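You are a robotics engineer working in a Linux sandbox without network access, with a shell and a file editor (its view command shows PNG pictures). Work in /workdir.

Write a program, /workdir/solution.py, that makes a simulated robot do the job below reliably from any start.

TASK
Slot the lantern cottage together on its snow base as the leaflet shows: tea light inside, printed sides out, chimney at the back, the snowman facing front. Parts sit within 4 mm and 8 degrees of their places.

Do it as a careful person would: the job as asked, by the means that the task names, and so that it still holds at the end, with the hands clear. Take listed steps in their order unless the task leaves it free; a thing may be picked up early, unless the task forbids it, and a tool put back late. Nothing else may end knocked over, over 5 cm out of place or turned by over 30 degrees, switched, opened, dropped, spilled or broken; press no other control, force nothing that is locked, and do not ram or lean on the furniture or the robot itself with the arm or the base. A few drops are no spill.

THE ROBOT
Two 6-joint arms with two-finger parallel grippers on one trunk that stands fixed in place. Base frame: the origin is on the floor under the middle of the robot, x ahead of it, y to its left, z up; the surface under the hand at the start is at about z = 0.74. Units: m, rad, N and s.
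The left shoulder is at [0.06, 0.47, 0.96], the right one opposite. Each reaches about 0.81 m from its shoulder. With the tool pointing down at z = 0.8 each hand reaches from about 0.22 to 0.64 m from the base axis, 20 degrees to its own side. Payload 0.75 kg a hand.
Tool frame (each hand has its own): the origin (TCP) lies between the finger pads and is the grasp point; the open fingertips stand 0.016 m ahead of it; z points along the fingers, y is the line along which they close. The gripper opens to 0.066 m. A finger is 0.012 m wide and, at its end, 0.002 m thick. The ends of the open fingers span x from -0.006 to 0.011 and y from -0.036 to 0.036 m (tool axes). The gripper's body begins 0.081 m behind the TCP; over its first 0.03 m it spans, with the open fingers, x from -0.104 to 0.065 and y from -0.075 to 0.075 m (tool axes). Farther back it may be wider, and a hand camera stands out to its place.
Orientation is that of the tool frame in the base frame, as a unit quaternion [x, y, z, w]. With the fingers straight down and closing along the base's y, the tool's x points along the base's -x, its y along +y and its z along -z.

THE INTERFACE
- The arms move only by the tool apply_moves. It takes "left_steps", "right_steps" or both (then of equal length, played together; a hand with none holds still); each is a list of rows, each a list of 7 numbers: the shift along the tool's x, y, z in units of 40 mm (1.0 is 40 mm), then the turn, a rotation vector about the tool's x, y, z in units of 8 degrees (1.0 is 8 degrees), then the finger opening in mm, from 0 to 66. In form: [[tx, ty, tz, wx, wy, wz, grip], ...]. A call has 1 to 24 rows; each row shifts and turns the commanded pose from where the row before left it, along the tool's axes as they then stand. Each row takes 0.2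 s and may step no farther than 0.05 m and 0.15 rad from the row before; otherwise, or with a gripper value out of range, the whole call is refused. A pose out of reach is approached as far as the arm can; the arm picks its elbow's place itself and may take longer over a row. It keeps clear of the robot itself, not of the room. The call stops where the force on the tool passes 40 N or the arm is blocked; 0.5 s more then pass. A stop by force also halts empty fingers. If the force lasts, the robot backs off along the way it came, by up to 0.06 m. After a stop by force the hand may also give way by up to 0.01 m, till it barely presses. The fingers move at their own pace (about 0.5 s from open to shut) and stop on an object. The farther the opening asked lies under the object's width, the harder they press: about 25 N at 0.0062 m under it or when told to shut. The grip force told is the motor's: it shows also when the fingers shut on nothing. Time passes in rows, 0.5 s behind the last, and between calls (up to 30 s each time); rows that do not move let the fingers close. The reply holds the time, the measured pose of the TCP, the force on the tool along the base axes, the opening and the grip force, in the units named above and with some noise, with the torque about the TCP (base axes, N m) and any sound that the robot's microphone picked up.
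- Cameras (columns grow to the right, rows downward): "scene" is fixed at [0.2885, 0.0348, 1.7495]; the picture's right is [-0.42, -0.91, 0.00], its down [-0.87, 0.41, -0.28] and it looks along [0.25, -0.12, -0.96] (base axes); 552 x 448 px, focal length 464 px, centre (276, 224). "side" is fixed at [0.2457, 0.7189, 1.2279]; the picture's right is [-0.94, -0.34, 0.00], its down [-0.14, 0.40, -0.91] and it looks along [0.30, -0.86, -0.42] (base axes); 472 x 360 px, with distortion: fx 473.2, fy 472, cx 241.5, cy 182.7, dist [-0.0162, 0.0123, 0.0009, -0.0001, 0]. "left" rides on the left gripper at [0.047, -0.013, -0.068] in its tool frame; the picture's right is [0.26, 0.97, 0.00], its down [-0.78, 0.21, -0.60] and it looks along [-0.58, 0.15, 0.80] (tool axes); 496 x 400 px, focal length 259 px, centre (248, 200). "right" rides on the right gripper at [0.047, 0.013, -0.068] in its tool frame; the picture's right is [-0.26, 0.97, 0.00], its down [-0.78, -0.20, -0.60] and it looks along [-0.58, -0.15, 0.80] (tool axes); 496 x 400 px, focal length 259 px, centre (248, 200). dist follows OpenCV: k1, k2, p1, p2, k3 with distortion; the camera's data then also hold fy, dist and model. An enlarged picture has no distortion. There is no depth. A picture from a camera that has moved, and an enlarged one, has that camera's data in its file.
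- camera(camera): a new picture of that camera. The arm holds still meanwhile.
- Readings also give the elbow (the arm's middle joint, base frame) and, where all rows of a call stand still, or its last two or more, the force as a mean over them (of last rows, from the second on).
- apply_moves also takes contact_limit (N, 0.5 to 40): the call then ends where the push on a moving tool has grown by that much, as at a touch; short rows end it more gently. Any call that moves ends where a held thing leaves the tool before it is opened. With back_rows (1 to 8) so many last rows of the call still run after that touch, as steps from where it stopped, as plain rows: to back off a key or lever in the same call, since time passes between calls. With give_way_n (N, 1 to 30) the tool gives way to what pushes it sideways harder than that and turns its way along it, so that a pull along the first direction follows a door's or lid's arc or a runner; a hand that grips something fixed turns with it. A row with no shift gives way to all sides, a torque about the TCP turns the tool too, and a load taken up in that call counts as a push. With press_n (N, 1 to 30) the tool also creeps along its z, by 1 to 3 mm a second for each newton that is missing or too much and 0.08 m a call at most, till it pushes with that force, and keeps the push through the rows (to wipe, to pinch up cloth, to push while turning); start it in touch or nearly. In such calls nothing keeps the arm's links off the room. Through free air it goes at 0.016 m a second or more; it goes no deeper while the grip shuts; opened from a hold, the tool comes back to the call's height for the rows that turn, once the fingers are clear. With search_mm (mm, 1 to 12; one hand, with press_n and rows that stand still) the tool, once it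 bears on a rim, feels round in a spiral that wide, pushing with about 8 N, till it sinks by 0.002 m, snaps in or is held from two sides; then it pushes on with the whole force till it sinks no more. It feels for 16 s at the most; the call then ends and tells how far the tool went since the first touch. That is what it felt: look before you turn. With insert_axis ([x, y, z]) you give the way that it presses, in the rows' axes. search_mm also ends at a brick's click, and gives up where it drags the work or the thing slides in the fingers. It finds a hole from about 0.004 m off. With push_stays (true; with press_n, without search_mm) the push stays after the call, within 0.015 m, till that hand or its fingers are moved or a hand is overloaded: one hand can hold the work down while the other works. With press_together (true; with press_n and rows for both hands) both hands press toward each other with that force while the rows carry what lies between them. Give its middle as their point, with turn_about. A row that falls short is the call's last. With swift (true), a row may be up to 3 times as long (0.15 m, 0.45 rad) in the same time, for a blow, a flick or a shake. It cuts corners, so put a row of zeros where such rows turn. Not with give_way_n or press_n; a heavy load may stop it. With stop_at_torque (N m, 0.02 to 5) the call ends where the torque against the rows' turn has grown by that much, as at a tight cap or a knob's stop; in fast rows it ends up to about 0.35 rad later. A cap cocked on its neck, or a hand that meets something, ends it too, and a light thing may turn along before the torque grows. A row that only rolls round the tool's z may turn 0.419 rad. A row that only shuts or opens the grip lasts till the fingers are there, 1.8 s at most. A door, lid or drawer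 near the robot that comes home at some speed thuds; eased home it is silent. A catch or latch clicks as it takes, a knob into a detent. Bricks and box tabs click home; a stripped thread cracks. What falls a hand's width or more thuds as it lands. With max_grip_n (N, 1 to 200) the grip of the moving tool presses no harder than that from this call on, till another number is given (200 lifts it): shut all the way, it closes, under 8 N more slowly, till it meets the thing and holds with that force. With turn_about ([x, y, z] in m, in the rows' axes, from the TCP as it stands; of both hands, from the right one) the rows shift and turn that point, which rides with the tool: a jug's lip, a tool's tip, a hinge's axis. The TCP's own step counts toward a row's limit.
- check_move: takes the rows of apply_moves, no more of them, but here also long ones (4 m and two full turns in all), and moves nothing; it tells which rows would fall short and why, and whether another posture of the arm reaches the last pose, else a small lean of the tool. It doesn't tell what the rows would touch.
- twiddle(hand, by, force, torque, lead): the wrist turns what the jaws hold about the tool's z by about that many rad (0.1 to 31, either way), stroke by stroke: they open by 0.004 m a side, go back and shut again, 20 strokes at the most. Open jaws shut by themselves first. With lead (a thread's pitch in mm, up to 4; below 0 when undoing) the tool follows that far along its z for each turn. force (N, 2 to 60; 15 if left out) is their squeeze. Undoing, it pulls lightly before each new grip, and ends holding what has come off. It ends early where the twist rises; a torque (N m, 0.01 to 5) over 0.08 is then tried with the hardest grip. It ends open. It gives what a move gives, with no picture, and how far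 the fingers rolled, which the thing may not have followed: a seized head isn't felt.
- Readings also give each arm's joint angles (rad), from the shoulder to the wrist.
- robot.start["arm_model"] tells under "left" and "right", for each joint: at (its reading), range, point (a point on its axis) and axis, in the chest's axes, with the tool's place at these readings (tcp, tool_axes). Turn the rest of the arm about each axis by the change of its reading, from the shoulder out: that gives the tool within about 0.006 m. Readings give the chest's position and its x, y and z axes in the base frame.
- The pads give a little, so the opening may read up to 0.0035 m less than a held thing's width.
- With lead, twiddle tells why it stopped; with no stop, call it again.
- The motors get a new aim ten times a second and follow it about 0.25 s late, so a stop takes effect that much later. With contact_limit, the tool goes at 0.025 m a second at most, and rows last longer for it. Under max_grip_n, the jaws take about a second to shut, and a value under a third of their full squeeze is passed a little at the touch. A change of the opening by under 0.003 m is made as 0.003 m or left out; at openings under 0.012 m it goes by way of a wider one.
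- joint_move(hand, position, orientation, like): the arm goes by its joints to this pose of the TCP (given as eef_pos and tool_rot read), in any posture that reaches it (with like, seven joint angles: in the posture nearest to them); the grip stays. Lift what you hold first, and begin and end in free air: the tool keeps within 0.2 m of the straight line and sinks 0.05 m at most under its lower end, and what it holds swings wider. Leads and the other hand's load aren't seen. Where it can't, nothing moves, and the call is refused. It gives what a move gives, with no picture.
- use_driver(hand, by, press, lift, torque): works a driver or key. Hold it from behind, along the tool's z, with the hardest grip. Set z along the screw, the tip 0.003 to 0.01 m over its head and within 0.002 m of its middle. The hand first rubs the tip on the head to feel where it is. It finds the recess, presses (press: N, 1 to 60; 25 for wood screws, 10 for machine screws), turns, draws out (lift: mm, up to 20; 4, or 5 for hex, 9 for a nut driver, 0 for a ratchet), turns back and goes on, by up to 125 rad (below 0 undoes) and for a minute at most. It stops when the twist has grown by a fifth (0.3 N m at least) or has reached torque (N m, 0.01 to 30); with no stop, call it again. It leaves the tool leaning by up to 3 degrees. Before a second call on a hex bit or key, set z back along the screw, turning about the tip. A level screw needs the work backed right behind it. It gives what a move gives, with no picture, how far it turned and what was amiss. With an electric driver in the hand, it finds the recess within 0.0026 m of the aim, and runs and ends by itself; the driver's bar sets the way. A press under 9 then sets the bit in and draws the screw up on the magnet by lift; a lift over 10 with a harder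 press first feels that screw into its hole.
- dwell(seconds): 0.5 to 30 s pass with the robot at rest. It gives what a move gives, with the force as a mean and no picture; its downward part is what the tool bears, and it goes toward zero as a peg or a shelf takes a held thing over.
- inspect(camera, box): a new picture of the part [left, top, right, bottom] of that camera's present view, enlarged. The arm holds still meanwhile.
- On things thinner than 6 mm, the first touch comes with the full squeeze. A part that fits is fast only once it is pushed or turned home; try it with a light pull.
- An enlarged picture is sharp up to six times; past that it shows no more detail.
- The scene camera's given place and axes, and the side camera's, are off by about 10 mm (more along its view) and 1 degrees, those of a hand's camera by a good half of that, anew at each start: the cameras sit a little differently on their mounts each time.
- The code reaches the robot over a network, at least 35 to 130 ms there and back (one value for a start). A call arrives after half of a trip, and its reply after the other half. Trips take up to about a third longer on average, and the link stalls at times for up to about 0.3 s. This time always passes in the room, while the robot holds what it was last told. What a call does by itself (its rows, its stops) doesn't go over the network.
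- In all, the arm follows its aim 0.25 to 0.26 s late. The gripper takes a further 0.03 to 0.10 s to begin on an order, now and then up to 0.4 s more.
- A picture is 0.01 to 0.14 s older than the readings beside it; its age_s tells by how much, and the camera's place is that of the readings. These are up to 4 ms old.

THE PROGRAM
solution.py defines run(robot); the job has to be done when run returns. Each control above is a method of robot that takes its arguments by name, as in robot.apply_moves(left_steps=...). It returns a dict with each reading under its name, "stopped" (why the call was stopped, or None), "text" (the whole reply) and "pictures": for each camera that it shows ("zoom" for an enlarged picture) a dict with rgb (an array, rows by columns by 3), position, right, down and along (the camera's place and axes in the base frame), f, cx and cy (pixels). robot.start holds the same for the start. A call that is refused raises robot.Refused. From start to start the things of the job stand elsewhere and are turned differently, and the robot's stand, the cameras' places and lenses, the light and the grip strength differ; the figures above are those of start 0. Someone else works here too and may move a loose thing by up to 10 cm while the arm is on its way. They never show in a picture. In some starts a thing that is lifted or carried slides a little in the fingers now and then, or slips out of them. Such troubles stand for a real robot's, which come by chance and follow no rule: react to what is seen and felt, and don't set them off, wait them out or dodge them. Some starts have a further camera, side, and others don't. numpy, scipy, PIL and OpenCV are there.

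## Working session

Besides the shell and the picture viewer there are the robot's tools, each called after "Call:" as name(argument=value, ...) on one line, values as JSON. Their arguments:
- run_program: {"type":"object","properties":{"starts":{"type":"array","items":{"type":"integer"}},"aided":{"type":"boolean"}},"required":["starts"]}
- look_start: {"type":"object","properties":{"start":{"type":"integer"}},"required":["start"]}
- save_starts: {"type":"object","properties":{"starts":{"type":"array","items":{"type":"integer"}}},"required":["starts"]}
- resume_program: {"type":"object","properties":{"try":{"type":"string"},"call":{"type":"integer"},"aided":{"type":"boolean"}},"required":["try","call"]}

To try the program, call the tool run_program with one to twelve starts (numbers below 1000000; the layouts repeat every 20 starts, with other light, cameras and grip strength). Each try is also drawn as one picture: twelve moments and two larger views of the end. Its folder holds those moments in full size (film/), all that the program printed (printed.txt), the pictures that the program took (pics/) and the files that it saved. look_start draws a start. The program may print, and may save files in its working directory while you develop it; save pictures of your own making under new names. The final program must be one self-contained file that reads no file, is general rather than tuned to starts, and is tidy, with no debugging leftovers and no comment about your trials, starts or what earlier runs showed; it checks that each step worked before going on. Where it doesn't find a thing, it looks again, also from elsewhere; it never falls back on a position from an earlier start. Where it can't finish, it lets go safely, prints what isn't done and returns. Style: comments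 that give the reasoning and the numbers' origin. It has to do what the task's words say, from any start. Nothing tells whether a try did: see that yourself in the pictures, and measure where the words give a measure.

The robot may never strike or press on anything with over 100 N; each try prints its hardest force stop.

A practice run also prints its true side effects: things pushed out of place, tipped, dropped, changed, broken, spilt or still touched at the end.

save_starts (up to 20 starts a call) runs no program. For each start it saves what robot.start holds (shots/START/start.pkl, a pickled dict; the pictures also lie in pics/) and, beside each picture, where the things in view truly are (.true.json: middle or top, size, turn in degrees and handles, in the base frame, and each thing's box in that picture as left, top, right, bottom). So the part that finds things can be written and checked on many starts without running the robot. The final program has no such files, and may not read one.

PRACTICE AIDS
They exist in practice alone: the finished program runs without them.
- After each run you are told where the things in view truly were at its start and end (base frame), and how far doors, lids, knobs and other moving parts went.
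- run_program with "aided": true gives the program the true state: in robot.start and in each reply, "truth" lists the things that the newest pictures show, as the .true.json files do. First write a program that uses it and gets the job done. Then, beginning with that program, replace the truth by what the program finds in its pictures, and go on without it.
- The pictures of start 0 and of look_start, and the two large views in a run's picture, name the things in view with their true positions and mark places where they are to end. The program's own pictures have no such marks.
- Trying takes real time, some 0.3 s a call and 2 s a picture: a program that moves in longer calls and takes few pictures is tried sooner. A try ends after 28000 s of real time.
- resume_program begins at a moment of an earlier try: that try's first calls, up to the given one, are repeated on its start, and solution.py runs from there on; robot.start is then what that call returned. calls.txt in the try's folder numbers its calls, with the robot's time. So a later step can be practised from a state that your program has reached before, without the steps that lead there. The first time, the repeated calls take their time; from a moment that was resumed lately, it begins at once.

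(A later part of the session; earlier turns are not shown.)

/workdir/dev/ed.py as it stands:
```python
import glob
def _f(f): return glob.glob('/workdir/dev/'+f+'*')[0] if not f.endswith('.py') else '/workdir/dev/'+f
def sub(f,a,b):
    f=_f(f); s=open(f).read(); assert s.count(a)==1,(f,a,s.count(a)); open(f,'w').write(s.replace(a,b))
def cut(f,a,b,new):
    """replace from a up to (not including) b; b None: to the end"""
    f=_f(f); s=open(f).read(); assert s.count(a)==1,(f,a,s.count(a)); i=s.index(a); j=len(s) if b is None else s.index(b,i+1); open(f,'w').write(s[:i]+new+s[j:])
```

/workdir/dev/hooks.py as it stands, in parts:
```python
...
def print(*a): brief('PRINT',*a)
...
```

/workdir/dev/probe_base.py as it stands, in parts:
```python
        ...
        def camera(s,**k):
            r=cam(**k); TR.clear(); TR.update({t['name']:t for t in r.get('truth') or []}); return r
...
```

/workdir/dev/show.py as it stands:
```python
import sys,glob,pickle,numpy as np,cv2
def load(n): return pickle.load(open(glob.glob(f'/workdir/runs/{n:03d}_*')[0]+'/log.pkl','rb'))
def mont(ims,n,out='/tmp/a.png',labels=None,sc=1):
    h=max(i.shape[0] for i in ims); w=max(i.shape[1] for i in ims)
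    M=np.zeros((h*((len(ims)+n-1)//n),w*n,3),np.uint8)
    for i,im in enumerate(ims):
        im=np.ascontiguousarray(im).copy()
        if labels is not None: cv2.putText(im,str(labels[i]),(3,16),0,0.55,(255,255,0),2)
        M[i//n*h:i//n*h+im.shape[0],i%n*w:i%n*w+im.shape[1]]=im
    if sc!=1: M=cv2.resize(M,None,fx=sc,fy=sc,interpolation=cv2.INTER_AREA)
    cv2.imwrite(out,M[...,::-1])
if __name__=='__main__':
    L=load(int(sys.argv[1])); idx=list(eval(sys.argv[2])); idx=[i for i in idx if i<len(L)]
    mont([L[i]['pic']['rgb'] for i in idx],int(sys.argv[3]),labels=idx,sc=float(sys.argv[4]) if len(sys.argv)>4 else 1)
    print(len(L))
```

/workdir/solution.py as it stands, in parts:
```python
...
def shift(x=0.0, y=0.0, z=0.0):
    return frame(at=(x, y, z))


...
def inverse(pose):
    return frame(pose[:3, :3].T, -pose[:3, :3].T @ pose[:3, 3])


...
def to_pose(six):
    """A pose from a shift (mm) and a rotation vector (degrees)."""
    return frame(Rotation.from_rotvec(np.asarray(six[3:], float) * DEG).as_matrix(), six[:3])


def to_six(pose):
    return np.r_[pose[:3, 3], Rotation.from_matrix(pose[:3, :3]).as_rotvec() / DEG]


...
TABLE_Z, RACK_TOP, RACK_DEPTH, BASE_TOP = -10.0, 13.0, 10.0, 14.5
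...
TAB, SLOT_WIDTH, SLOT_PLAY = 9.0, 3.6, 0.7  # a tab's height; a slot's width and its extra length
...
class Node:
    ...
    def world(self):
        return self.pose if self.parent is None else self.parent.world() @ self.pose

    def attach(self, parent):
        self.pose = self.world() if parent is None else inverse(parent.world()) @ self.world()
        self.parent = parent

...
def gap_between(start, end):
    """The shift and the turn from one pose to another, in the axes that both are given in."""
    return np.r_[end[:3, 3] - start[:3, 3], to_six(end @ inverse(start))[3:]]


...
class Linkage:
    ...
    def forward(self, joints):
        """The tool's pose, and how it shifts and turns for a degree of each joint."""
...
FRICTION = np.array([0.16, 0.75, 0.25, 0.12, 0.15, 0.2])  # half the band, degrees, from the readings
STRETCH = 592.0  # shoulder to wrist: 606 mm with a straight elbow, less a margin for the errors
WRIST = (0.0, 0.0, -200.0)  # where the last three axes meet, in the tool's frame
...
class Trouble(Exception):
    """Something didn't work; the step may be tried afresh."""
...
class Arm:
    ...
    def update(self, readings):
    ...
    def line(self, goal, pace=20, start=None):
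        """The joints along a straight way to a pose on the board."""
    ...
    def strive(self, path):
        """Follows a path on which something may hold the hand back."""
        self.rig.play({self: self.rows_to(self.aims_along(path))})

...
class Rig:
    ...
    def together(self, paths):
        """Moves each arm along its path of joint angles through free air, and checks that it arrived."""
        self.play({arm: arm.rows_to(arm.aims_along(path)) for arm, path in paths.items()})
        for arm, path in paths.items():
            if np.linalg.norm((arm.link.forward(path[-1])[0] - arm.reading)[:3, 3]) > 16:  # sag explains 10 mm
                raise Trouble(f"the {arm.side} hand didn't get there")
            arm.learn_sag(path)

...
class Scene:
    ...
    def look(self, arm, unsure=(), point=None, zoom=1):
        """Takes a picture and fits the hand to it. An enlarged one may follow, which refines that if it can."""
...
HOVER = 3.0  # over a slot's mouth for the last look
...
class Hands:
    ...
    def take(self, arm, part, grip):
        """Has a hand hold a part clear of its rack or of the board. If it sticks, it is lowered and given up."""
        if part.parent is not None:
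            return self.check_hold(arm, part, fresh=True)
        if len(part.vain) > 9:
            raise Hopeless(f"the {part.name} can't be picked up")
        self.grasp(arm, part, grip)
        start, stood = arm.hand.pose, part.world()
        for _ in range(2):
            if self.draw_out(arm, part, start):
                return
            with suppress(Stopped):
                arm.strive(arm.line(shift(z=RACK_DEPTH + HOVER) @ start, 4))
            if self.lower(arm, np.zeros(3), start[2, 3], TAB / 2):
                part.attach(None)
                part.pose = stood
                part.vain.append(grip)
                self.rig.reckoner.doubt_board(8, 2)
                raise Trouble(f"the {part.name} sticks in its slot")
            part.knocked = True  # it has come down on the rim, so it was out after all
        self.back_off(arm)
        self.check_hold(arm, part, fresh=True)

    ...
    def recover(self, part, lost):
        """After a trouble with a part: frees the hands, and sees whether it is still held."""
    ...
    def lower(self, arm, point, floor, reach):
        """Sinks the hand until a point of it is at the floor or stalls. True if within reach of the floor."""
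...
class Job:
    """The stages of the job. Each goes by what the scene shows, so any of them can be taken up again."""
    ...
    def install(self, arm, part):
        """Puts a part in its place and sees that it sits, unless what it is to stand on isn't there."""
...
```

```bash
cd /workdir; for r in runs/075_start3017 runs/075_start3020; do echo $r; grep "miss c" $r/trace.txt | awk '$4>11' | cut -c1-230 | head -20; done; sed -n 262,412p dev/p7*.py
```

```text
runs/075_start3017
  miss c134 l 14.0 [ 5.   0.7 13.1] dq [-0.3 -1.4 -0.7  0.4  0.4  0.4] sag [-0.1 -1.2 -0.9  1.3  0.2  0. ] lag [ 0.1 -0.6  0.1  1.  -0.4 -0.2] way [-1. -1.  1.  1. -1.  1.] q [  4.  17. 104.   0.  57.  93.]
  miss c242 l 18.6 [ -4.    2.3 -18. ] dq [ 0.   1.   1.4  0.2 -1.  -0.7] sag [ 0.2  0.3 -0.7  1.6 -0.1 -1. ] lag [-0.  -1.5 -2.3  1.4  1.  -0.3] way [-1. -1. -1. -0.  1. -0.] q [ 47.  57.  41.  -0.  84. -46.]
  miss c245 l 18.3 [ -4.9   0.9 -17.6] dq [ 0.3  0.8  1.8  0.1 -1.1 -0.4] sag [ 0.2  0.3 -0.7  1.6 -0.1 -1. ] lag [-0.1 -1.3 -2.7  1.6  1.1 -0.4] way [ 0. -1. -1.  0.  1.  1.] q [ 47.  56.  38.   0.  90. -47.]
  miss c419 l 18.2 [ -1.7   6.2 -17. ] dq [-0.1  1.3  0.7 -0.5 -0.  -0.2] sag [-0.1  0.5 -0.2  1.1 -0.1 -0.6] lag [ 0.2 -0.  -1.1  1.5  0.1 -0.5] way [ 1.  1. -1. -1.  1. -1.] q [ 47.  57.  41.  -1.  84. -45.]
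  miss c422 l 23.7 [ -3.5   5.7 -22.8] dq [-0.1  1.4  1.7 -0.2 -0.7 -0.4] sag [-0.1  0.5 -0.2  1.1 -0.1 -0.6] lag [-0.  -1.6 -2.1  1.3  0.7 -0.3] way [ 0. -1. -1. -0.  1. -1.] q [ 46.  58.  37.  -2.  90. -46.]
  miss c428 l 19.1 [ -3.8   5.6 -17.8] dq [-0.   1.   1.5 -0.3 -0.5  0. ] sag [-0.1  0.5 -0.2  1.1 -0.1 -0.6] lag [ 0.1 -1.2 -1.4  1.5  0.2 -0.4] way [ 1. -1.  1.  1. -1.  1.] q [ 47.  57.  42.  -1.  83. -45.]
  miss c431 l 23.7 [ -2.6   5.3 -22.9] dq [-0.1  1.6  1.4 -0.2 -0.8 -0.6] sag [-0.1  0.5 -0.2  1.1 -0.1 -0.6] lag [ 0.  -1.8 -1.8  1.3  0.8 -0.2] way [ 0. -1. -1.  0.  1. -1.] q [ 47.  56.  40.  -1.  88. -46.]
  miss c437 l 21.0 [ -2.4   6.  -19.9] dq [-0.1  1.8  0.4 -0.3  0.1 -0.2] sag [-0.1  0.5 -0.2  1.1 -0.1 -0.6] lag [ 0.2 -0.5 -0.3  1.5 -0.4 -0.1] way [ 1.  1.  1.  1. -1.  1.] q [ 47.  58.  41.  -1.  84. -45.]
  miss c440 l 23.1 [ -3.3   5.7 -22.1] dq [-0.1  1.6  1.3 -0.1 -0.5 -0.5] sag [-0.1  0.5 -0.2  1.1 -0.1 -0.6] lag [ 0.  -1.8 -1.7  1.2  0.5 -0.3] way [ 0. -1. -1.  0.  1. -1.] q [ 46.  57.  39.  -1.  89. -46.]
  miss c446 l 20.2 [ -2.4   6.  -19.1] dq [-0.1  0.8  2.1 -0.4 -1.3 -0. ] sag [-0.1  0.5 -0.2  1.1 -0.1 -0.6] lag [ 0.2 -1.  -2.   1.7  1.  -0.3] way [ 1. -1.  1.  1. -1.  1.] q [ 47.  57.  42.  -1.  82. -45.]
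runs/075_start3020
  miss c156 l 12.0 [ 4.4 -1.  11.1] dq [ 0.  -1.3 -0.5  0.1  0.2  0.4] sag [ 0.  -1.5 -0.2  1.1 -0.3 -0.1] lag [-0.2 -1.   0.5  0.9 -0.6 -0.3] way [-1. -1.  1. -1. -1.  1.] q [  5.  17. 104.  -4.  57.  97.]
  miss c267 l 14.5 [ -1.3   2.4 -14.3] dq [-0.   1.7 -0.6 -0.1  0.4 -0.7] sag [ 0.3 -0.3  0.3  0.8 -0.7 -0.1] lag [ 0.2 -2.8  0.7  0.9 -1.   0.3] way [-1. -1. -1.  0.  1. -1.] q [ 50.  59.  36.  -4.  87. -39.]
  miss c280 r 25.8 [ -7.9   1.  -24.6] dq [ 0.1  2.4  1.   0.2 -0.6 -0.1] sag [-0.1 -0.7  0.4 -0.5 -0.6 -0.1] lag [-0.2 -3.8 -0.8 -0.7  0.2 -0.1] way [-0. -1. -1.  0.  1. -1.] q [  6.  35.  80.  -1.  72. -88.]
  miss c282 r 38.1 [ -9.2  -0.9 -36.9] dq [-0.1  3.9  1.1  0.3 -0.7  0.5] sag [-0.1 -0.7  0.4 -0.5 -0.6 -0.1] lag [ 0.  -5.3 -0.9 -0.8  0.3 -0.6] way [-0. -1. -1.  0.  1. -0.] q [  6.  35.  78.  -1.  78. -87.]
  miss c290 r 32.1 [ -5.2   2.3 -31.6] dq [ 0.2  3.6  0.6  0.4 -0.6  0.6] sag [-0.1 -0.7  0.4 -0.5 -0.6 -0.1] lag [-0.3 -5.  -0.4 -0.9  0.2 -0.5] way [-0. -1. -1. -0.  1.  1.] q [  6.  35.  75.  -1.  85. -86.]
  miss c298 r 18.6 [ -5.8   3.5 -17.3] dq [ 0.4  1.6  0.8  0.2 -0.5 -0.4] sag [ 0.1 -1.1  0.2 -0.5 -0.3 -0.1] lag [-0.3 -3.5 -0.8 -0.7  0.3  0.1] way [-0. -1. -1.  0.  1. -1.] q [  6.  34.  80.  -1.  74. -87.]
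  miss c308 r 33.0 [ -6.1   1.7 -32.3] dq [ 0.2  3.5  0.8  0.2 -0.5  0.1] sag [ 0.1 -1.1  0.2 -0.5 -0.3 -0.1] lag [-0.2 -5.4 -0.8 -0.6  0.3 -0.2] way [-0. -1. -1. -0.  1.  0.] q [  6.  33.  76.  -1.  81. -87.]
  miss c315 r 27.3 [ -3.4   3.9 -26.9] dq [ 0.4  3.   0.5  0.2 -0.5 -0.7] sag [ 0.1 -1.1  0.2 -0.5 -0.3 -0.1] lag [-0.4 -4.8 -0.5 -0.7  0.3  0.8] way [-0. -1. -1. -0.  1.  1.] q [  6.  33.  72.  -1.  88. -88.]
  miss c318 r 99.5 [-11.8   1.9  98.8] dq [  0.2  -5.2 -10.5   0.5  20.8  -0.7] sag [ 0.1 -1.1  0.2 -0.5 -0.3 -0.1] lag [-0. -0.  0.  0. -0.  0.] way [ 1.  1.  1. -1. -1.  1.] q [  6.  30.  71.  -1.  89. -88.]
        """Fits the hand and the base to a picture. False if too few edges are where they should be."""
        expectation = self.reckoner.expect(arm)
        free = {arm.hand: expectation[2], self.base: np.multiply(FLAT, [0.4, 0.4, 1, 1, 1, 0.15])}
        prior, mount = {node: node.pose.copy() for node in free}, arm.camera.pose.copy()
        # On the base, the tea light hardly stands out, and the house's plates tip over at a touch.
        unsure = [*unsure, *(part for part in list(self.parts.values())[:5] if floor_under(part.world()[:3, 3]) > 0)]
        bodies = [body.blunt() if body in unsure else body for body in self.bodies(arm)]
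        fixed = [body for body in self.things() if not body.rides_on(arm.hand)]
        sigmas = np.sqrt(np.diag(expectation[2]))
        doubt = 2.5 * picture.f * (sigmas[:2].max() / arm.camera.world()[2, 3] + sigmas[3:].max() * DEG)  # px
        near = int(6 + picture.f / 130)
        best, poses, least = None, prior, 0.5
        for search in (doubt, 2 * doubt + 2 * near)[:tries]:
            if search > 1.3 * near:
                roll = 2 * sigmas[5] + 1
                picture.aim_camera(bodies, int(min(search, 110)), np.linspace(-roll, roll, 2 * int(roll / 2) + 1)
                                   if roll > 2 else (0,))
                arm.hand.pose, arm.camera.pose = arm.camera.world() @ inverse(mount), mount.copy()
            rounds = (2 * near,) * int(search > 4 * near) + (near, near // 2 + 1, 3)
            fit = Fit(picture, bodies, free, rounds, prior)
            share, hits = fit.support(fixed)
            if share > least and hits > (4 if share > 0.85 else 10):  # a held part may hide nearly all
                best, poses, least = fit, {node: node.pose for node in free}, share + 0.05
            for node in free:
                node.pose = prior[node].copy()
            if least > 0.72:
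                break
        for node in free:
            node.pose = poses[node]
        if best:
            change = to_six(inverse(prior[arm.hand]) @ arm.hand.pose)
            self.reckoner.learn(arm, expectation, change, best.spread(arm.hand))
        return best is not None

    def look(self, arm, unsure=(), point=None, zoom=1):
        """Takes a picture and fits the hand to it. An enlarged one may follow, which refines that if it can."""
        for _ in range(3):
            picture = self.snap(arm)
            if self.register(arm, picture, unsure):
                if zoom > 1:
                    picture = self.snap(arm, point, zoom)
                    self.register(arm, picture, unsure, 1)
                return picture
            self.reckoner.doubt_board(6, 1)
        raise Trouble("the board isn't seen where it should be")

    def scenery(self, arm, part):
        """All but this part, as things that only hide it or stand behind it."""
        return [body.blunt() for body in self.bodies(arm) if body is not part]

    def measure(self, picture, arm, part, guesses, spread):
        """Fits a part from each guess of its pose and keeps the best. Returns how many marks it found, of how many."""
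        bodies, near, results = self.scenery(arm, part) + [part], int(6 + picture.f / 130), []
        # How deep a held plate sits hardly shows, so all its guesses are drawn toward the first.
        prior = {part: guesses[0]} if part.parent else None
        for guess in guesses:
            part.pose = guess
            fit = Fit(picture, bodies, {part: spread}, (near, near // 2 + 1, 3), prior)
            share, found = fit.support()
            expected = sum(len(match[-1]) for match in fit.matches)
            results.append((share * np.sqrt(found) * (1 if results else 1.1), found, expected, part.pose))
        _, found, expected, part.pose = max(results, key=lambda result: result[0])
        return found, expected

    def sight(self, picture, arm, part, spread=LOOSE_FIT):
        """Measures how a part stands by now. It is "seen", or else "unclear" or "gone" and keeps its pose."""
        before, from_side = part.pose, abs(picture.camera.world()[1, 2]) > 0.55
        found, expected = self.measure(picture, arm, part, part.stances(from_side), spread)
        if found > max(6, 0.45 * expected):  # shadows and blur may spoil up to half of the marks
            return "seen"
        part.pose = before
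        return "gone" if found < 0.25 * expected - 3 else "unclear"

    def check(self, arm, part, neighbours=(), covered=False):
        """Looks whether a part sits in its place, and its neighbours still do.

        If it isn't seen, it is to be sought, unless the hand's load may have covered it.
        """
        picture = self.look(arm, [part])
        for other in neighbours:
            self.sight(picture, arm, other)
            other.placed = other.sits()
        part.known = self.sight(picture, arm, part) in ("seen", "unclear")[:1 + covered]
        part.placed = part.known and part.sits()
        return part.placed

    def strangers(self, picture, arm, radius):
        """Places around the board where the picture shows something that no model explains.

        Returns them, the likeliest first, with the picture's colour cast.
        """
        error, owners = picture.misfit(self.bodies(arm))
        pixels = np.stack(np.meshgrid(*[np.arange(n, dtype=float) for n in picture.size]), -1)
        ground = picture.at_height(pixels, 0.5 * radius)
        near = ((ground[..., :2] > BOARD_LOW - 58) & (ground[..., :2] < BOARD_HIGH + [0, 90])).all(-1)
        near &= cv2.dilate((owners >= len(self.things())).astype(np.uint8), np.ones((25, 25), np.uint8)) == 0
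        odd, cast = np.zeros(near.shape, np.uint8), np.zeros(3)
        for index in (-1, 1, 0):  # the table, the base and the board, each against its own usual look
            own = near & (owners == index)
            if own.sum() > 500:
                cast = np.median(error[own], axis=0)
                odd[own] = unlikeness(error[own] - cast) > 0.22
        size = radius * picture.f / picture.camera.world()[2, 3]
        odd = cv2.morphologyEx(odd, cv2.MORPH_OPEN, np.ones((5, 5), np.uint8))  # thinner streaks are edges
        heat, places = cv2.GaussianBlur(odd.astype(np.float32), (0, 0), 0.6 * size), []
        while heat.max() > 0.22 and len(places) < 4:
            v, u = np.unravel_index(heat.argmax(), heat.shape)
            places.append(ground[v, u])
            cv2.circle(heat, (int(u), int(v)), int(2.5 * size), 0, -1)
        return places, cast

    def identify(self, picture, arm, part, place, cast):
        """Tries each way in which the part may rest near a place. True if the best explains the picture."""
        size = part.radius * picture.f / picture.camera.world()[2, 3]
        picture, others = picture.around(place, 3.5 * size + 10), self.scenery(arm, part)
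        image, without = features(picture.smoothed(0.8)) - cast, unlikeness(picture.misfit(others, cast)[0])
        reach, centre, before = int(1.2 * size), picture.project(place), part.pose

        def laid(rest, uv):
            """The part's pose if it rests so and its middle shows at this pixel."""
            middle = apply(rest, part.middle)
            floor = float(floor_under(picture.at_height(uv, middle[2])))
            return shift(*(picture.at_height(uv, middle[2] + floor) - middle)[:2], floor) @ rest

        # First its patches of colour are pushed over the picture, to where they explain it best.
        guesses = []
        for rest in part.rests:
            part.pose = laid(rest, centre)
            ids, _, _, colours = picture.draw([part])
            gains = np.zeros((2 * reach + 1,) * 2, np.float32)
            for face in np.setdiff1d(ids, 0):
                better = np.pad(without - unlikeness(image - features(colours[face])), reach)
                gains += cv2.matchTemplate(better.astype(np.float32), (ids == face).astype(np.float32), cv2.TM_CCORR)
            _, gain, _, move = cv2.minMaxLoc(gains)
            guesses.append((gain, laid(rest, centre + move - reach)))
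        guesses = [(pose, None) for _, pose in sorted(guesses, key=lambda guess: -guess[0])[:7]]
        if part.rack is not None and np.linalg.norm(place - apply(part.rack, part.middle)) < part.radius + 20:
            part.pose = part.rack
            guesses += [(stance, SLOTTED) for stance in part.stances()]
        # Then the edges decide among the best of these.
        results = [(0, 0, before, part.spread)]
        for pose, racked in guesses:
            part.pose = pose
            fit = Fit(picture, others + [part], {part: racked or part.freedom(4, 8)},
                      (int(0.2 * size) + 4, int(0.1 * size) + 3, 4, 3))
            error, owners = picture.misfit(others + [part], cast)
            gain = (without - unlikeness(error))[owners == len(others)].sum() / (np.pi * size ** 2)
            share, hits = fit.support()
            if share > 0.55 and hits > 12:  # it would look much the same standing where its rack is, but can't
                results.append((gain * share * (1.3 if racked else 1), share, part.pose, fit.spread(part)))
        score, _, pose, spread = max(results, key=lambda result: result[0])
```

```bash
cd /workdir; grep -n "grasp c" runs/075_start3020/trace.txt | tail -5; awk '/grasp c26[0-9]/{f=1} f{print; n++} n>45{exit}' runs/075_start3020/trace.txt | cut -c1-220; sed -n 268,290p runs/075_start3020/calls.txt | cut -c1-200
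```

```text
209:grasp c176 t329 door gable lean 0
223:grasp c186 t350 back gable lean 5
249:grasp c200 t374 roof lean 0
284:grasp c222 t415 chimney lean 0
341:grasp c269 t505 tall fir foot lean 0
grasp c269 t505 tall fir foot lean 0
  miss c270 r 2.6 [-0.3  0.1 -2.6] dq [ 0.2  0.4 -0.1 -0.4  0.1  0.6] sag [ 0.1 -0.4 -0.  -1.  -0.1  0.7] lag [ 0.1 -0.  -0.1 -0.8 -0.1  0.3] way [ 1.  1. -1. -1.  1.  1.] q [  6.  34.  80.  -2.  71. -86.]
  travel c270 r to [  80. -185.  109.] err [-0.4  0.1 -2.8 -0.4  0.4 -0.3] t512
  #72 c271 r z1.0 ok 0.95/204 dh [-1.7 -0.1  1.1 -0.  -0.1 -0.2] | tall fir foot 0.97/36 [ 0.2 -0.1  0.  -0.   0.2  0.1]
  miss c272 r 1.2 [0.8 0.2 0.9] dq [ 0.1  0.1 -0.4 -0.3  0.4  0.4] sag [ 0.  -0.6  0.1 -0.8 -0.2  0.3] lag [-0.3  0.   0.7 -0.4 -0.7 -0.3] way [-1.  1.  1.  1. -1. -1.] q [  6.  38.  82.  -2.  65. -87.]
  set_grip c273 r 0 -> 2.3 ff 28.8
  twist 0.24
  draw c274 [-7.7 -1.1 11.6  0.   2.4 -0.4] [  1.1   0.  -17.3] ff 28.6
*** DRAW tall fir foot False
  sink c276 9.0 -> [  80.  -185.4   70.7] F [-7.6 -1.1 -7.2]
  draw c277 [-7.2 -1.  11.6 -0.1  2.2 -0.2] [  2.    1.  -17.4] ff 28.9
*** DRAW tall fir foot False
  sink c279 9.0 -> [  80.3 -185.3   71.2] F [-3.8  0.3 -6.5]
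  miss c280 r 25.8 [ -7.9   1.  -24.6] dq [ 0.1  2.4  1.   0.2 -0.6 -0.1] sag [-0.1 -0.7  0.4 -0.5 -0.6 -0.1] lag [-0.2 -3.8 -0.8 -0.7  0.2 -0.1] way [-0. -1. -1.  0.  1. -1.] q [  6.  35.  80.  -1.  72. -88.]
*** PRINT tall fir foot: the right hand didn't get there
recover c280 t528 tall fir foot lost=False
  miss c282 r 38.1 [ -9.2  -0.9 -36.9] dq [-0.1  3.9  1.1  0.3 -0.7  0.5] sag [-0.1 -0.7  0.4 -0.5 -0.6 -0.1] lag [ 0.  -5.3 -0.9 -0.8  0.3 -0.6] way [-0. -1. -1.  0.  1. -0.] q [  6.  35.  78.  -1.  78. -87.]
*** PRINT the right hand didn't get there
  set_grip c283 l 32.0 -> 31.9 ff 0.1
  miss c285 l 5.1 [-0.1 -1.9  4.7] dq [ 0.1 -0.1 -0.7 -0.   0.3 -0.5] sag [ 0.3 -2.   0.6  0.8 -1.   0.3] lag [ 0.2 -1.2  1.1  0.8 -1.1  0.6] way [-0.  1. -1. -0.  1. -1.] q [ 50.  59.  23.  -4.  98. -40.]
  #73 c286 r z1.0 FAIL 0.01/2 dh [0. 0. 0. 0. 0. 0.]
*** regfail 73
  #74 c287 r z1.0 FAIL 0.00/0 dh [0. 0. 0. 0. 0. 0.]
*** regfail 74
  #75 c288 r z1.0 FAIL 0.00/0 dh [0. 0. 0. 0. 0. 0.]
*** regfail 75
*** recover TROUBLE the board isn't seen where it should be
  miss c290 r 32.1 [ -5.2   2.3 -31.6] dq [ 0.2  3.6  0.6  0.4 -0.6  0.6] sag [-0.1 -0.7  0.4 -0.5 -0.6 -0.1] lag [-0.3 -5.  -0.4 -0.9  0.2 -0.5] way [-0. -1. -1. -0.  1.  1.] q [  6.  35.  75.  -1.  85. -86.]
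*** PRINT the right hand didn't get there
  set_grip c291 l 32.0 -> 31.9 ff 0.0
*** PRINT the board isn't seen where it should be
seat c292 t544 tall fir foot [  80. -185.   13.]
  miss c293 r 7.5 [-1.8 -1.8 -7.1] dq [-0.2  0.7  0.3 -0.1 -0.4  0. ] sag [-0.1 -0.7  0.4 -0.5 -0.6 -0.1] lag [ 0.2 -0.6  0.4 -0.6 -0.3  0.1] way [ 1.  1.  1. -1. -1.  1.] q [  6.  36.  82.  -2.  67. -87.]
  travel c293 r to [  80.  -185.3   86.8] err [-1.8 -1.8 -7.3 -0.1  0.6 -0.2] t546
  #76 c294 r z1.0 FAIL 0.02/3 dh [0. 0. 0. 0. 0. 0.]
*** regfail 76
  #77 c295 r z1.0 FAIL 0.02/3 dh [0. 0. 0. 0. 0. 0.]
*** regfail 77
  #78 c296 r z1.0 FAIL 0.02/3 dh [0. 0. 0. 0. 0. 0.]
*** regfail 78
*** seat TROUBLE the board isn't seen where it should be
*** PRINT tall fir foot: the board isn't seen where it should be
recover c296 t546 tall fir foot lost=False
  miss c298 r 18.6 [ -5.8   3.5 -17.3] dq [ 0.4  1.6  0.8  0.2 -0.5 -0.4] sag [ 0.1 -1.1  0.2 -0.5 -0.3 -0.1] lag [-0.3 -3.5 -0.8 -0.7  0.3  0.1] way [-0. -1. -1.  0.  1. -1.] q [  6.  34.  80.  -1.  74. -87.]
*** PRINT the right hand didn't get there
  set_grip c299 l 32.0 -> 31.9 ff 0.1
268 504.7 s camera
269 505.4 s camera
270 511.8 s apply_moves
271 512.0 s camera
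272 515.3 s apply_moves
273 516.5 s apply_moves
274 518.6 s apply_moves
275 520.2 s apply_moves
276 521.5 s apply_moves
277 523.3 s apply_moves
278 524.7 s apply_moves
279 526.0 s apply_moves
280 528.0 s apply_moves
281 529.1 s apply_moves
282 531.1 s apply_moves
283 532.1 s apply_moves
284 533.2 s apply_moves
285 535.2 s apply_moves
286 535.4 s camera
287 536.1 s camera
288 537.6 s camera
289 540.0 s apply_moves
290 542.1 s apply_moves
```

```bash
cd /workdir; cat dev/dv.py | head -70; cat dev/mk.sh dev/final.sh; ls shots | tr '\n' ' '; ls runs/075_start3020 | head -20
```

```text
import sys,glob,pickle,time,os
D='/workdir/dev/'; sys.path.insert(0,D)
for f in sorted(glob.glob(D+'p[1-9]_*.py')): exec(compile(open(f).read(),f,'exec'))
from show import load,mont
np.set_printoptions(precision=2,suppress=True,linewidth=170)
def campose(p):
    return squared_up(frame(np.c_[p['right'],p['down'],p['along']],np.array(p['position'])*1000))
def overlay(pic,bodies,fit=None,up=1):
    im=cv2.resize(pic.rgb,None,fx=up,fy=up,interpolation=cv2.INTER_CUBIC)
    if fit is None:
        for b,place,way,step in pic.marks(bodies):
            for u in pic.traced(b,place,way)[1]:
                u=np.rint((u+.5)*up-.5).astype(int); im[u[1],u[0]]=(255,0,255) if up==1 else (255,255,0)
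    else:
        for m in fit.matches:
            if 1:
                uv=pic.traced(*m[:3])[1]; miss=fit.misses(*m[:4])[2]
                for u,e,s in zip(uv,miss,m[4]):
                    cv2.circle(im,tuple(np.rint((u+.5)*up-.5).astype(int)),1,(0,255,0) if abs(e)<1.5 and s>.25 else (255,0,255),-1)
    return im
def synth(pic,bodies):
    ids,o,p,c=pic.draw(bodies); return c[ids].clip(0,255).astype('u1')
def rectify(pic,P,a0,a1,b0,b1,sc=6,grid=10,gain=1.0,shape=None):
    """plane: P's y (to the left) and z (up), at P's x=0"""
    a,b=np.meshgrid(np.arange(a1,a0,-1/sc),np.arange(b1,b0,-1/sc))
    uv=pic.project(apply(P,np.stack([0*a,a,b],-1))).astype('f4')
    im=cv2.remap(pic.rgb,uv,None,cv2.INTER_CUBIC)
    im=(255*(im/255.)**(1/gain)).astype('u1')
    o=im.copy()
    for k in range(int(np.ceil(a0/grid))*grid,int(a1)+1,grid):
        x=int(round((a1-k)*sc)); cv2.line(o,(x,0),(x,9999),(255,255,255)); cv2.putText(im,str(k),(x+1,im.shape[0]-3),0,.35,(255,255,0))
    for k in range(int(np.ceil(b0/grid))*grid,int(b1)+1,grid):
        y=int(round((b1-k)*sc)); cv2.line(o,(0,y),(9999,y),(255,255,255)); cv2.putText(im,str(k),(0,y-1),0,.35,(255,255,0))
    im=cv2.addWeighted(im,.75,o,.25,0)
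    if shape is not None:
        for e in shape.edges():
            if (e[:,0]<0).all(): cv2.line(im,*[tuple(np.rint(np.array([(a1-p[1])*sc,(b1-p[2])*sc])*8).astype(int)) for p in e],(255,0,255),1,cv2.LINE_AA,3)
    return im
def views(L,B):
    """group pictures by camera pose"""
    cams={}; pics=[]
    for e in L:
        p=e['pic']; key=(e['cam'],e['r']['t'] if e['cam'] in('left','right') else 0)
        if key not in cams:
            cams[key]=Node(inverse(B)@campose(p),name=e['cam']); cams[key].read=cams[key].pose.copy(); cams[key].r=e['r']; cams[key].pics=[]
        pics.append(Picture(p,cams[key])); cams[key].pics.append(pics[-1])
    return list(cams.values()),pics
BASES={0:(570,-40),1:(420,-40),2:(470,-90),3:(520,-40),7:(520,-140),10:(470,-140),13:(520,-40),18:(520,-40),14:(470,-90),16:(470,-90),15:(520,-90),17:(570,-40),19:(420,-90)}
def base_of(i): return BASES.get(i%20,(470,-40))
class _R:
    def __init__(s,i): s.start=pickle.load(open(f'/workdir/shots/{i%20}/start.pkl','rb'))
def loadlog(prefix): return pickle.load(open(sorted(glob.glob('/workdir/runs/'+prefix+'*'))[0]+'/log.pkl','rb'))
_C={}
def rebuild(e,layout,key='state'):
    import copy
    if 'sc' not in _C: _C['sc']=Scene(Rig(_R(layout),np.eye(4)))
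    sc=_C['sc']; rig=sc.rig; st=e[key]; sc.__dict__.pop('look',None)
    rig.reckoner.__dict__.update(copy.deepcopy(st['reck'])); sc.base.pose=st['base'].copy()
    for a in rig.arms:
        d=st['arms'][a.side]; a.joints=d['joints'].copy(); a.hand.pose=d['hand'].copy(); a.camera.pose=d['mount'].copy(); a.opening=d['opening']; a.aim=d.get("aim"); a.sag=d.get("sag"); a.grip=d.get("grip")
        for sg,t in zip((1,-1),a.tips): t.pose=shift(y=sg*a.opening/2)
    for n,(pose,par,known,placed,*spread) in st["parts"].items():
        p=sc.parts[n]; p.pose=pose.copy(); p.parent={None:None,'left hand':rig.left.hand,'right hand':rig.right.hand}[par]; p.known=known; p.placed=placed; p.spread=spread[0] if spread else p.spread
    arm=rig.arms[e['side']=='right']
    return sc,arm,Picture(e['pic'],arm.camera)
def truth_of(e,key):
    return [t for t in (e['truth'] or []) if key in t['name']]
#!/bin/bash
cd /workdir; cat dev/p[1-8]_*.py ${1:-dev/p9_job.py} dev/hooks.py > solution.py; python3 -c "import solution"
#!/bin/bash
cd /workdir; cat dev/p[1-9]_*.py > solution.py; python3 -c "import solution"
0 1 10 1023 11 12 13 14 15 16 17 18 19 2 2005 2007 3 4 5 6 7 8 9 calls.txt
film
film.png
log.pkl
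pics
printed.txt
solution.py
trace.txt
```

```bash
cd /workdir; python3 - <<'E'
exec(open('/workdir/dev/ed.py').read())
sub('p6','''            if np.linalg.norm((arm.link.forward(path[-1])[0] - arm.reading)[:3, 3]) > 16:  # sag explains 10 mm
                raise Trouble(f"the {arm.side} hand didn't get there")
''','''            # Sag explains 10 mm as a rule. At full stretch it can be 24 mm, but then with no load on the hand.
            miss = (arm.link.forward(path[-1])[0] - arm.reading)[:3, 3]
            if np.linalg.norm(miss * [1, 1, 0.5 if miss[2] > 0 and arm.load < LADEN else 1]) > 16:
                raise Trouble(f"the {arm.side} hand didn't get there")
''')
sub('p6','''STRETCH = 592.0''','''LADEN = 11.0  # N: a hand that reads so much downward pull bears something; friction alone gives 7 N
STRETCH = 592.0''')
sub('p8','''            with suppress(Stopped):
                arm.strive(arm.line(shift(z=RACK_DEPTH + HOVER) @ start, 4))
            if self.lower(arm, np.zeros(3), start[2, 3], TAB / 2):
''','''            # The way back has to be downward from the first, or the shoulder's friction would pass for a stall.
            laden, risen = arm.load > LADEN, arm.hand.pose[2, 3] - start[2, 3]
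            with suppress(Stopped):
                arm.strive(arm.line(shift(z=min(RACK_DEPTH + HOVER, risen - 4)) @ start, 4))
            if self.lower(arm, np.zeros(3), start[2, 3], TAB / 2) or laden:
''')
E
cat > dev/probeB.py <<'E'

# ===== probe: take up 075_start3020 just after the jammed grip =====
def restore(job,e,key):
    sc,rig,st=job.scene,job.rig,e[key]
    rig.reckoner.__dict__.update(copy.deepcopy(st['reck'])); sc.base.pose=st['base'].copy(); rig.home=e['home']; job.surveyed=True
    for a in rig.arms:
        d=st['arms'][a.side]; a.camera.pose=d['mount'].copy(); a.aim=d['aim'].copy(); a.sag=d['sag'].copy(); a.grip=d['grip']
    for n,(pose,par,known,placed,spread) in st['parts'].items():
        p=sc.parts[n]; p.pose=pose.copy(); p.known=known; p.placed=placed; p.spread=spread
def _run(robot):
    now=robot.start
    robot.start=pickle.load(open('/workdir/shots/3020/start.pkl','rb'))
    job=Job(robot); e=pickle.load(open('/workdir/runs/075_start3020/log.pkl','rb'))[72]
    restore(job,e,'after'); a=job.rig.right; P=job.parts['tall fir foot']; H=job.hands
    for b in job.rig.arms: b.update(now)
    a.sag=np.array([0,-.6,.1,-.8,-.2,.3]); a.aim=a.link.forward(a.joints+np.array([-.3,0,.7,-.4,-.7,-.3]))[0]; a.grip=0.
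    grip=min(P.grips,key=lambda g:np.linalg.norm(gap_between(P.world()@g,a.hand.pose)))
    def grasp(arm,part,g):
        del H.grasp
        part.attach(arm.hand); part.pose=part.gripped=to_pose(to_six(part.pose@grip)*[1,0,1,0,1,0])@inverse(grip); part.placed=False
    H.grasp=grasp
    try:
        try: H.take(a,P,grip)
        except Trouble as t:
            print(t); H.recover(P,isinstance(t,Lost))
        job.install(a,P)
    finally:
        job.scene.look(a)
E
cat dev/p[1-9]_*.py dev/hooks.py dev/probeB.py > solution.py; python3 -c "import solution"
```

```text
(no output)
```

Call:
save_starts(starts=[3020])

```text
shots/3020: start.pkl, pics/000_scene.true.json, pics/000_right.true.json, pics/000_left.true.json, pics/000_side.true.json
```

Call:
resume_program(try="075_start3020", call=273, aided=true)

```text
start 3020: the program ran to its end; ended at 693 s after 103 calls; force stops 0; side effects: none; picture: runs/077_start3020/film.png
truly, at the start (base frame, m): back gable middle [0.65, 0.245, 0.807], turned -90.0 degrees; door gable middle [0.65, 0.14, 0.807], turned -90.0 degrees; side wall middle [0.57, 0.245, 0.788], turned -90.0 degrees; side wall middle [0.57, 0.15, 0.788], turned -90.0 degrees; tall fir foot middle [0.65, -0.225, 0.786], turned -90.0 degrees; tall fir top middle [0.65, -0.32, 0.801], turned -90.0 degrees; short fir foot middle [0.57, -0.225, 0.78], turned -90.0 degrees; short fir top middle [0.57, -0.32, 0.791], turned -90.0 degrees; picket fence middle [0.48, -0.23, 0.774], turned -90.0 degrees; snowman middle [0.48, -0.32, 0.783], turned -90.0 degrees; battery tea light middle [0.45, 0.127, 0.767], turned 114.0 degrees; snowy roof middle [0.441, 0.217, 0.775], turned 172.0 degrees; chimney middle [0.445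, -0.11, 0.768], turned -90.0 degrees; folded red t-shirt middle [0.545, 0.656, 0.771], turned -89.0 degrees; blue project board middle [0.55, -0.04, 0.751], turned -90.0 degrees; folded red t-shirt middle [0.555, 0.66, 0.75], turned -91.0 degrees
truly, at the end (base frame, m): back gable middle [0.484, -0.252, 0.809], turned 87.0 degrees; door gable middle [0.418, -0.248, 0.809], turned -93.0 degrees; side wall middle [0.452, -0.21, 0.79], turned 177.0 degrees; side wall middle [0.447, -0.291, 0.79], turned -3.0 degrees; tall fir foot middle [0.498, -0.438, 0.786], turned -94.0 degrees; tall fir top middle [0.489, -0.533, 0.801], turned -93.0 degrees; short fir foot middle [0.414, -0.433, 0.78], turned -93.0 degrees; short fir top middle [0.409, -0.528, 0.791], turned -93.0 degrees; picket fence middle [0.324, -0.433, 0.774], turned -93.0 degrees; snowman middle [0.319, -0.522, 0.783], turned -93.0 degrees; battery tea light middle [0.45, -0.251, 0.781], turned 65.0 degrees; snowy roof middle [0.449, -0.25, 0.849], turned -93.0 degrees; chimney middle [0.472, -0.252, 0.885], turned -4.0 degrees; snow base middle [0.425, -0.249, 0.759], turned -93.0 degrees; blue project board middle [0.406, -0.247, 0.751], turned -93.0 degrees; leaflet middle [0.832, 0.033, 0.873], turned -87.0 degrees
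l fir foot sticks in its slot; c32 DRAW tall fir foot False; c33 PRINT tall fir foot: the tall fir foot sticks in its slot; c47 DRAW tall fir foot False; c49 PRINT tall fir foot: the tall fir foot sticks in its slot; c61 DRAW tall fir foot False; c63 PRINT tall fir foot: the tall fir foot sticks in its slot; c76 STOPPED stopped in row 8 (right hand): the held thing left the tool; the commanded pose is now the measured one; c76 DRAW tall fir foot False; c80 PRINT tall fir foot: the tall fir foot isn't in the hand; c92 grasp TROUBLE the tall fir foot isn't where it was; c92 PRINT tall fir foot: the tall fir foot isn't where it was; c100 EXC Trouble("the tall fir foot doesn't get to its place")
{'apply_moves': 215, 'camera': 13} placed 7 real 268 cpu 36 sim 691 calls 100 pics 15
```

```bash
cd /workdir; grep -v "miss c" runs/077_start3020/trace.txt | cut -c1-170 | head -130; ls runs/077_start3020/pics | tr '\n' ' '
```

```text
  draw c1 [-8.4 -0.9 13.  -0.5  2.8 -0.7] [  1.7  -0.8 -17.2] ff 28.9
*** DRAW tall fir foot False
  sink c3 2.6 -> [  76.8 -187.1   64.1] F [-3.8 -0.8 -2.3]
*** PRINT the tall fir foot sticks in its slot
recover c3 t523 tall fir foot lost=False
  set_grip c4 r 16.3 -> 16.2 ff 0.0
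  set_grip c5 r 16.3 -> 16.2 ff 0.0
  set_grip c8 l 32.0 -> 31.9 ff 0.0
grasp c10 t532 tall fir foot lean 0
  travel c11 r to [  82.3 -185.   109. ] err [ 1.4  1.1  3.3 -0.3 -0.3  0. ] t536
  #0 c12 r z1.0 ok 0.92/186 dh [-2.3 -8.  -0.   0.   0.  -0.8] | tall fir foot 0.84/36 [ 0.8 -0.  -0.  -0.   1.2 -0.3]
  settle c15 True [2.5 0.1 0.9] [-0.5  0.1  0.9]
  set_grip c16 r 0 -> 2.3 ff 29.3
  twist -0.10
*** STOPPED stopped in row 7 (right hand): the held thing left the tool; the commanded pose is now the measured one
*** DRAW tall fir foot False
  sink c19 9.0 -> [  87.6 -185.8   71.6] F [-3.7 -0.1  7.2]
  sink c20 3.0 -> [  88.8 -185.8   68.5] F [-2.1 -0.3  7.6]
  sink c21 3.0 -> [  89.6 -186.    65.9] F [-2.6 -0.1  9.2]
*** PRINT tall fir foot: the tall fir foot sticks in its slot
recover c21 t552 tall fir foot lost=False
  set_grip c22 r 14.0 -> 13.3 ff 0.1
  set_grip c23 r 14.0 -> 13.3 ff 0.0
  set_grip c26 l 32.0 -> 31.9 ff 0.2
grasp c27 t560 tall fir foot lean 1
  travel c28 r to [  85.6 -185.   109. ] err [ 2.  -2.2  2.1 -0.  -0.5  0.1] t565
  #1 c29 r z1.0 ok 0.93/180 dh [ -3.  -11.5  -0.1   0.    0.   -1.1] | tall fir foot 0.97/32 [-0.3 -0.  -0.   0.  -0.5 -0.2]
  set_grip c31 r 0 -> 2.3 ff 28.9
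  twist -0.15
  draw c32 [-8.  -1.1 11.3 -0.3  2.7 -0.2] [  0.9  -0.1 -16.9] ff 28.2
*** DRAW tall fir foot False
*** PRINT tall fir foot: the tall fir foot sticks in its slot
recover c33 t575 tall fir foot lost=False
  set_grip c34 r 16.3 -> 16.2 ff 0.1
  set_grip c35 r 16.3 -> 16.2 ff 0.0
  set_grip c38 l 32.0 -> 31.9 ff 0.1
grasp c39 t582 tall fir foot lean 15
  travel c40 r to [  83.8 -169.3  106.9] err [-0.   1.3  1.5  0.2 -0.3 -0.5] t586
  #2 c41 r z1.0 ok 0.94/175 dh [-2.1 -7.6 -0.2  0.1  0.  -1. ] | tall fir foot 0.79/30 [ 0.4  0.2  0.  -0.   0.7 -0.1]
  settle c45 True [-0.7  0.5 -3.2] [2.6 0.4 2.5] [1.4 1.2 1. ]
  set_grip c46 r 0 -> 2.3 ff 28.2
  twist -0.11
  draw c47 [-8.3 -0.7 14.3 -0.   1.8 -1. ] [  1.4   0.4 -17.9] ff 28.9
*** DRAW tall fir foot False
  sink c49 6.1 -> [  80.9 -182.2   62.5] F [-8.3 -2.2 -2.3]
*** PRINT tall fir foot: the tall fir foot sticks in its slot
recover c49 t601 tall fir foot lost=False
  set_grip c50 r 16.3 -> 16.2 ff 0.1
  set_grip c51 r 16.3 -> 16.2 ff 0.0
  set_grip c54 l 32.0 -> 31.9 ff 0.0
grasp c55 t608 tall fir foot lean 15
  travel c57 r to [  84.8 -169.   106.9] err [ 1.   0.5  1.5  0.2 -0.1  0.1] t618
  #3 c58 r z1.0 ok 0.78/238 dh [ 1.2  4.9 -0.6  0.3  0.2 -0.4] | tall fir foot 0.93/37 [ 0.8 -0.2  0.   0.  -0.4  0. ]
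  set_grip c60 r 0 -> 2.3 ff 29.0
  twist -0.15
  draw c61 [-8.  -0.4 15.  -0.   1.7 -0.8] [  3.1   0.2 -16.6] ff 29.3
*** DRAW tall fir foot False
  sink c63 4.1 -> [  81.  -181.4   64.4] F [-6.8 -1.4 -4.1]
*** PRINT tall fir foot: the tall fir foot sticks in its slot
recover c63 t628 tall fir foot lost=False
  set_grip c64 r 16.3 -> 16.2 ff 0.1
  set_grip c65 r 16.3 -> 16.2 ff 0.2
  set_grip c68 l 32.0 -> 31.9 ff 0.1
grasp c69 t635 tall fir foot lean 15
  travel c70 r to [  85.7 -169.3  107. ] err [ 0.2 -0.5  2.2 -0.   0.1 -0.3] t640
  #4 c71 r z1.0 ok 0.71/212 dh [ 1.5  4.3 -0.7 -0.1  0.  -0.5] | tall fir foot 0.93/37 [-0.3  0.   0.   0.  -0.6  0.2]
  settle c74 True [ 1.7 -0.1 -2.3] [-0.1 -0.2  1.4]
  set_grip c75 r 0 -> 2.3 ff 28.9
  twist -0.02
*** STOPPED stopped in row 8 (right hand): the held thing left the tool; the commanded pose is now the measured one
*** DRAW tall fir foot False
  sink c78 9.0 -> [  84.8 -181.4   85.5] F [-20.8  -1.   31.9]
  draw c79 [-2.5 -1.5 29.2 -0.3  0.6  0.3] [ 1.   0.3 -4.2] ff 21.6
  #5 c80 r z1.0 ok 0.86/219 dh [ 0.3  2.1 -0.9 -0.1  0.  -0.3] | tall fir foot 0.18/6 [ 0.6 -3.3 -0.9 -1.4 -0.4 -0.3]
*** PRINT tall fir foot: the tall fir foot isn't in the hand
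recover c80 t655 tall fir foot lost=True
  set_grip c83 l 32.0 -> 31.9 ff 0.1
  #6 c85 r z1.0 ok 0.87/298 dh [-0.2 -0.1  0.2  0.1 -0.1  0. ] | tall fir foot 0.00/0 (of 30) [ 0. -0.  0. -0. -0.  0.]
  set_grip c86 r 66 -> 66.1 ff 0.1
find c86 t665 tall fir foot
  travel c87 r to [  45.8 -188.8  285. ] err [ 0.2 -0.4  2.5  0.3 -0.1 -0.2] t669
  #7 c88 r z1.0 ok 0.86/243 dh [-1.4 -0.   0.4  0.1  0.2  0.2]
  #8 c88 search tall fir foot False [  85.1 -188.8  117.8] [-0.0, 0.02, 1.0] 0
  travel c89 r to [  -7.6 -242.3  216.3] err [ 1.7 -0.4  4.2 -0.1 -0.7 -0.2] t673
  #9 c90 r z1.0 ok 0.88/237 dh [0.3 1.1 0.3 0.3 0.1 0. ]
  #10 c90 search tall fir foot True [  82.2 -184.9   35.9] [0.09, 0.0, 1.0] 0
grasp c90 t673 tall fir foot lean 16
  travel c91 r to [  88.6 -169.1  106.6] err [-0.9 -1.6 -4.4 -0.2  0.9  0.2] t680
  #11 c92 r z1.0 ok 0.93/216 dh [-0.1  1.9  0.4  0.2 -0.1 -0.1] | tall fir foot 0.44/15 [ 0.   0.  -0.  -0.  -0.6 -0. ]
*** grasp TROUBLE the tall fir foot isn't where it was
*** PRINT tall fir foot: the tall fir foot isn't where it was
recover c92 t680 tall fir foot lost=True
  set_grip c93 r 25 -> 24.9 ff 0.0
  set_grip c96 l 32.0 -> 31.9 ff 0.0
find c97 t687 tall fir foot
  travel c98 r to [ -10.4 -238.4  207.3] err [ 2.1  1.2  5.8  0.1 -0.8  0.3] t691
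  #12 c99 r z1.0 ok 0.88/252 dh [-0.6 -0.3 -0.   0.2 -0.   0.1]
  #13 c99 search tall fir foot True [  82.2 -185.    35.9] [0.09, 0.0, 1.0] 0
  #14 c100 r z1.0 ok 0.91/262 dh [0.  0.1 0.  0.  0.  0. ]
Traceback (most recent call last):
  File "solution.py", line 2433, in run
    try: _run(Counted(robot))
         ~~~~^^^^^^^^^^^^^^^^
  File "solution.py", line 2467, in _run
    job.install(a,P)
    ~~~~~~~~~~~^^^^^
  File "solution.py", line 2168, in install
    self.persist(done, attempt, part, 8)
    ~~~~~~~~~~~~^^^^^^^^^^^^^^^^^^^^^^^^
  File "solution.py", line 2064, in persist
    raise Trouble(f"the {part.name} doesn't get to its place")
<run_path>.Trouble: the tall fir foot doesn't get to its place

*** EXC Trouble("the tall fir foot doesn't get to its place")
324_right.json 324_right.png 342_right.json 342_right.png 355_right.json 355_right.png 373_right.json 373_right.png 387_right.json 387_right.png 396_right.json 396_right.png 401_right.json 401_right.png 405_right.json 405_right.png 407_right.json 407_right.png 409_right.json 409_right.png 416_right.json 416_right.png 417_right.json 417_right.png 418_left.json 418_left.png 419_right.json 419_right.png 420_scene.json 420_scene.png 
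```

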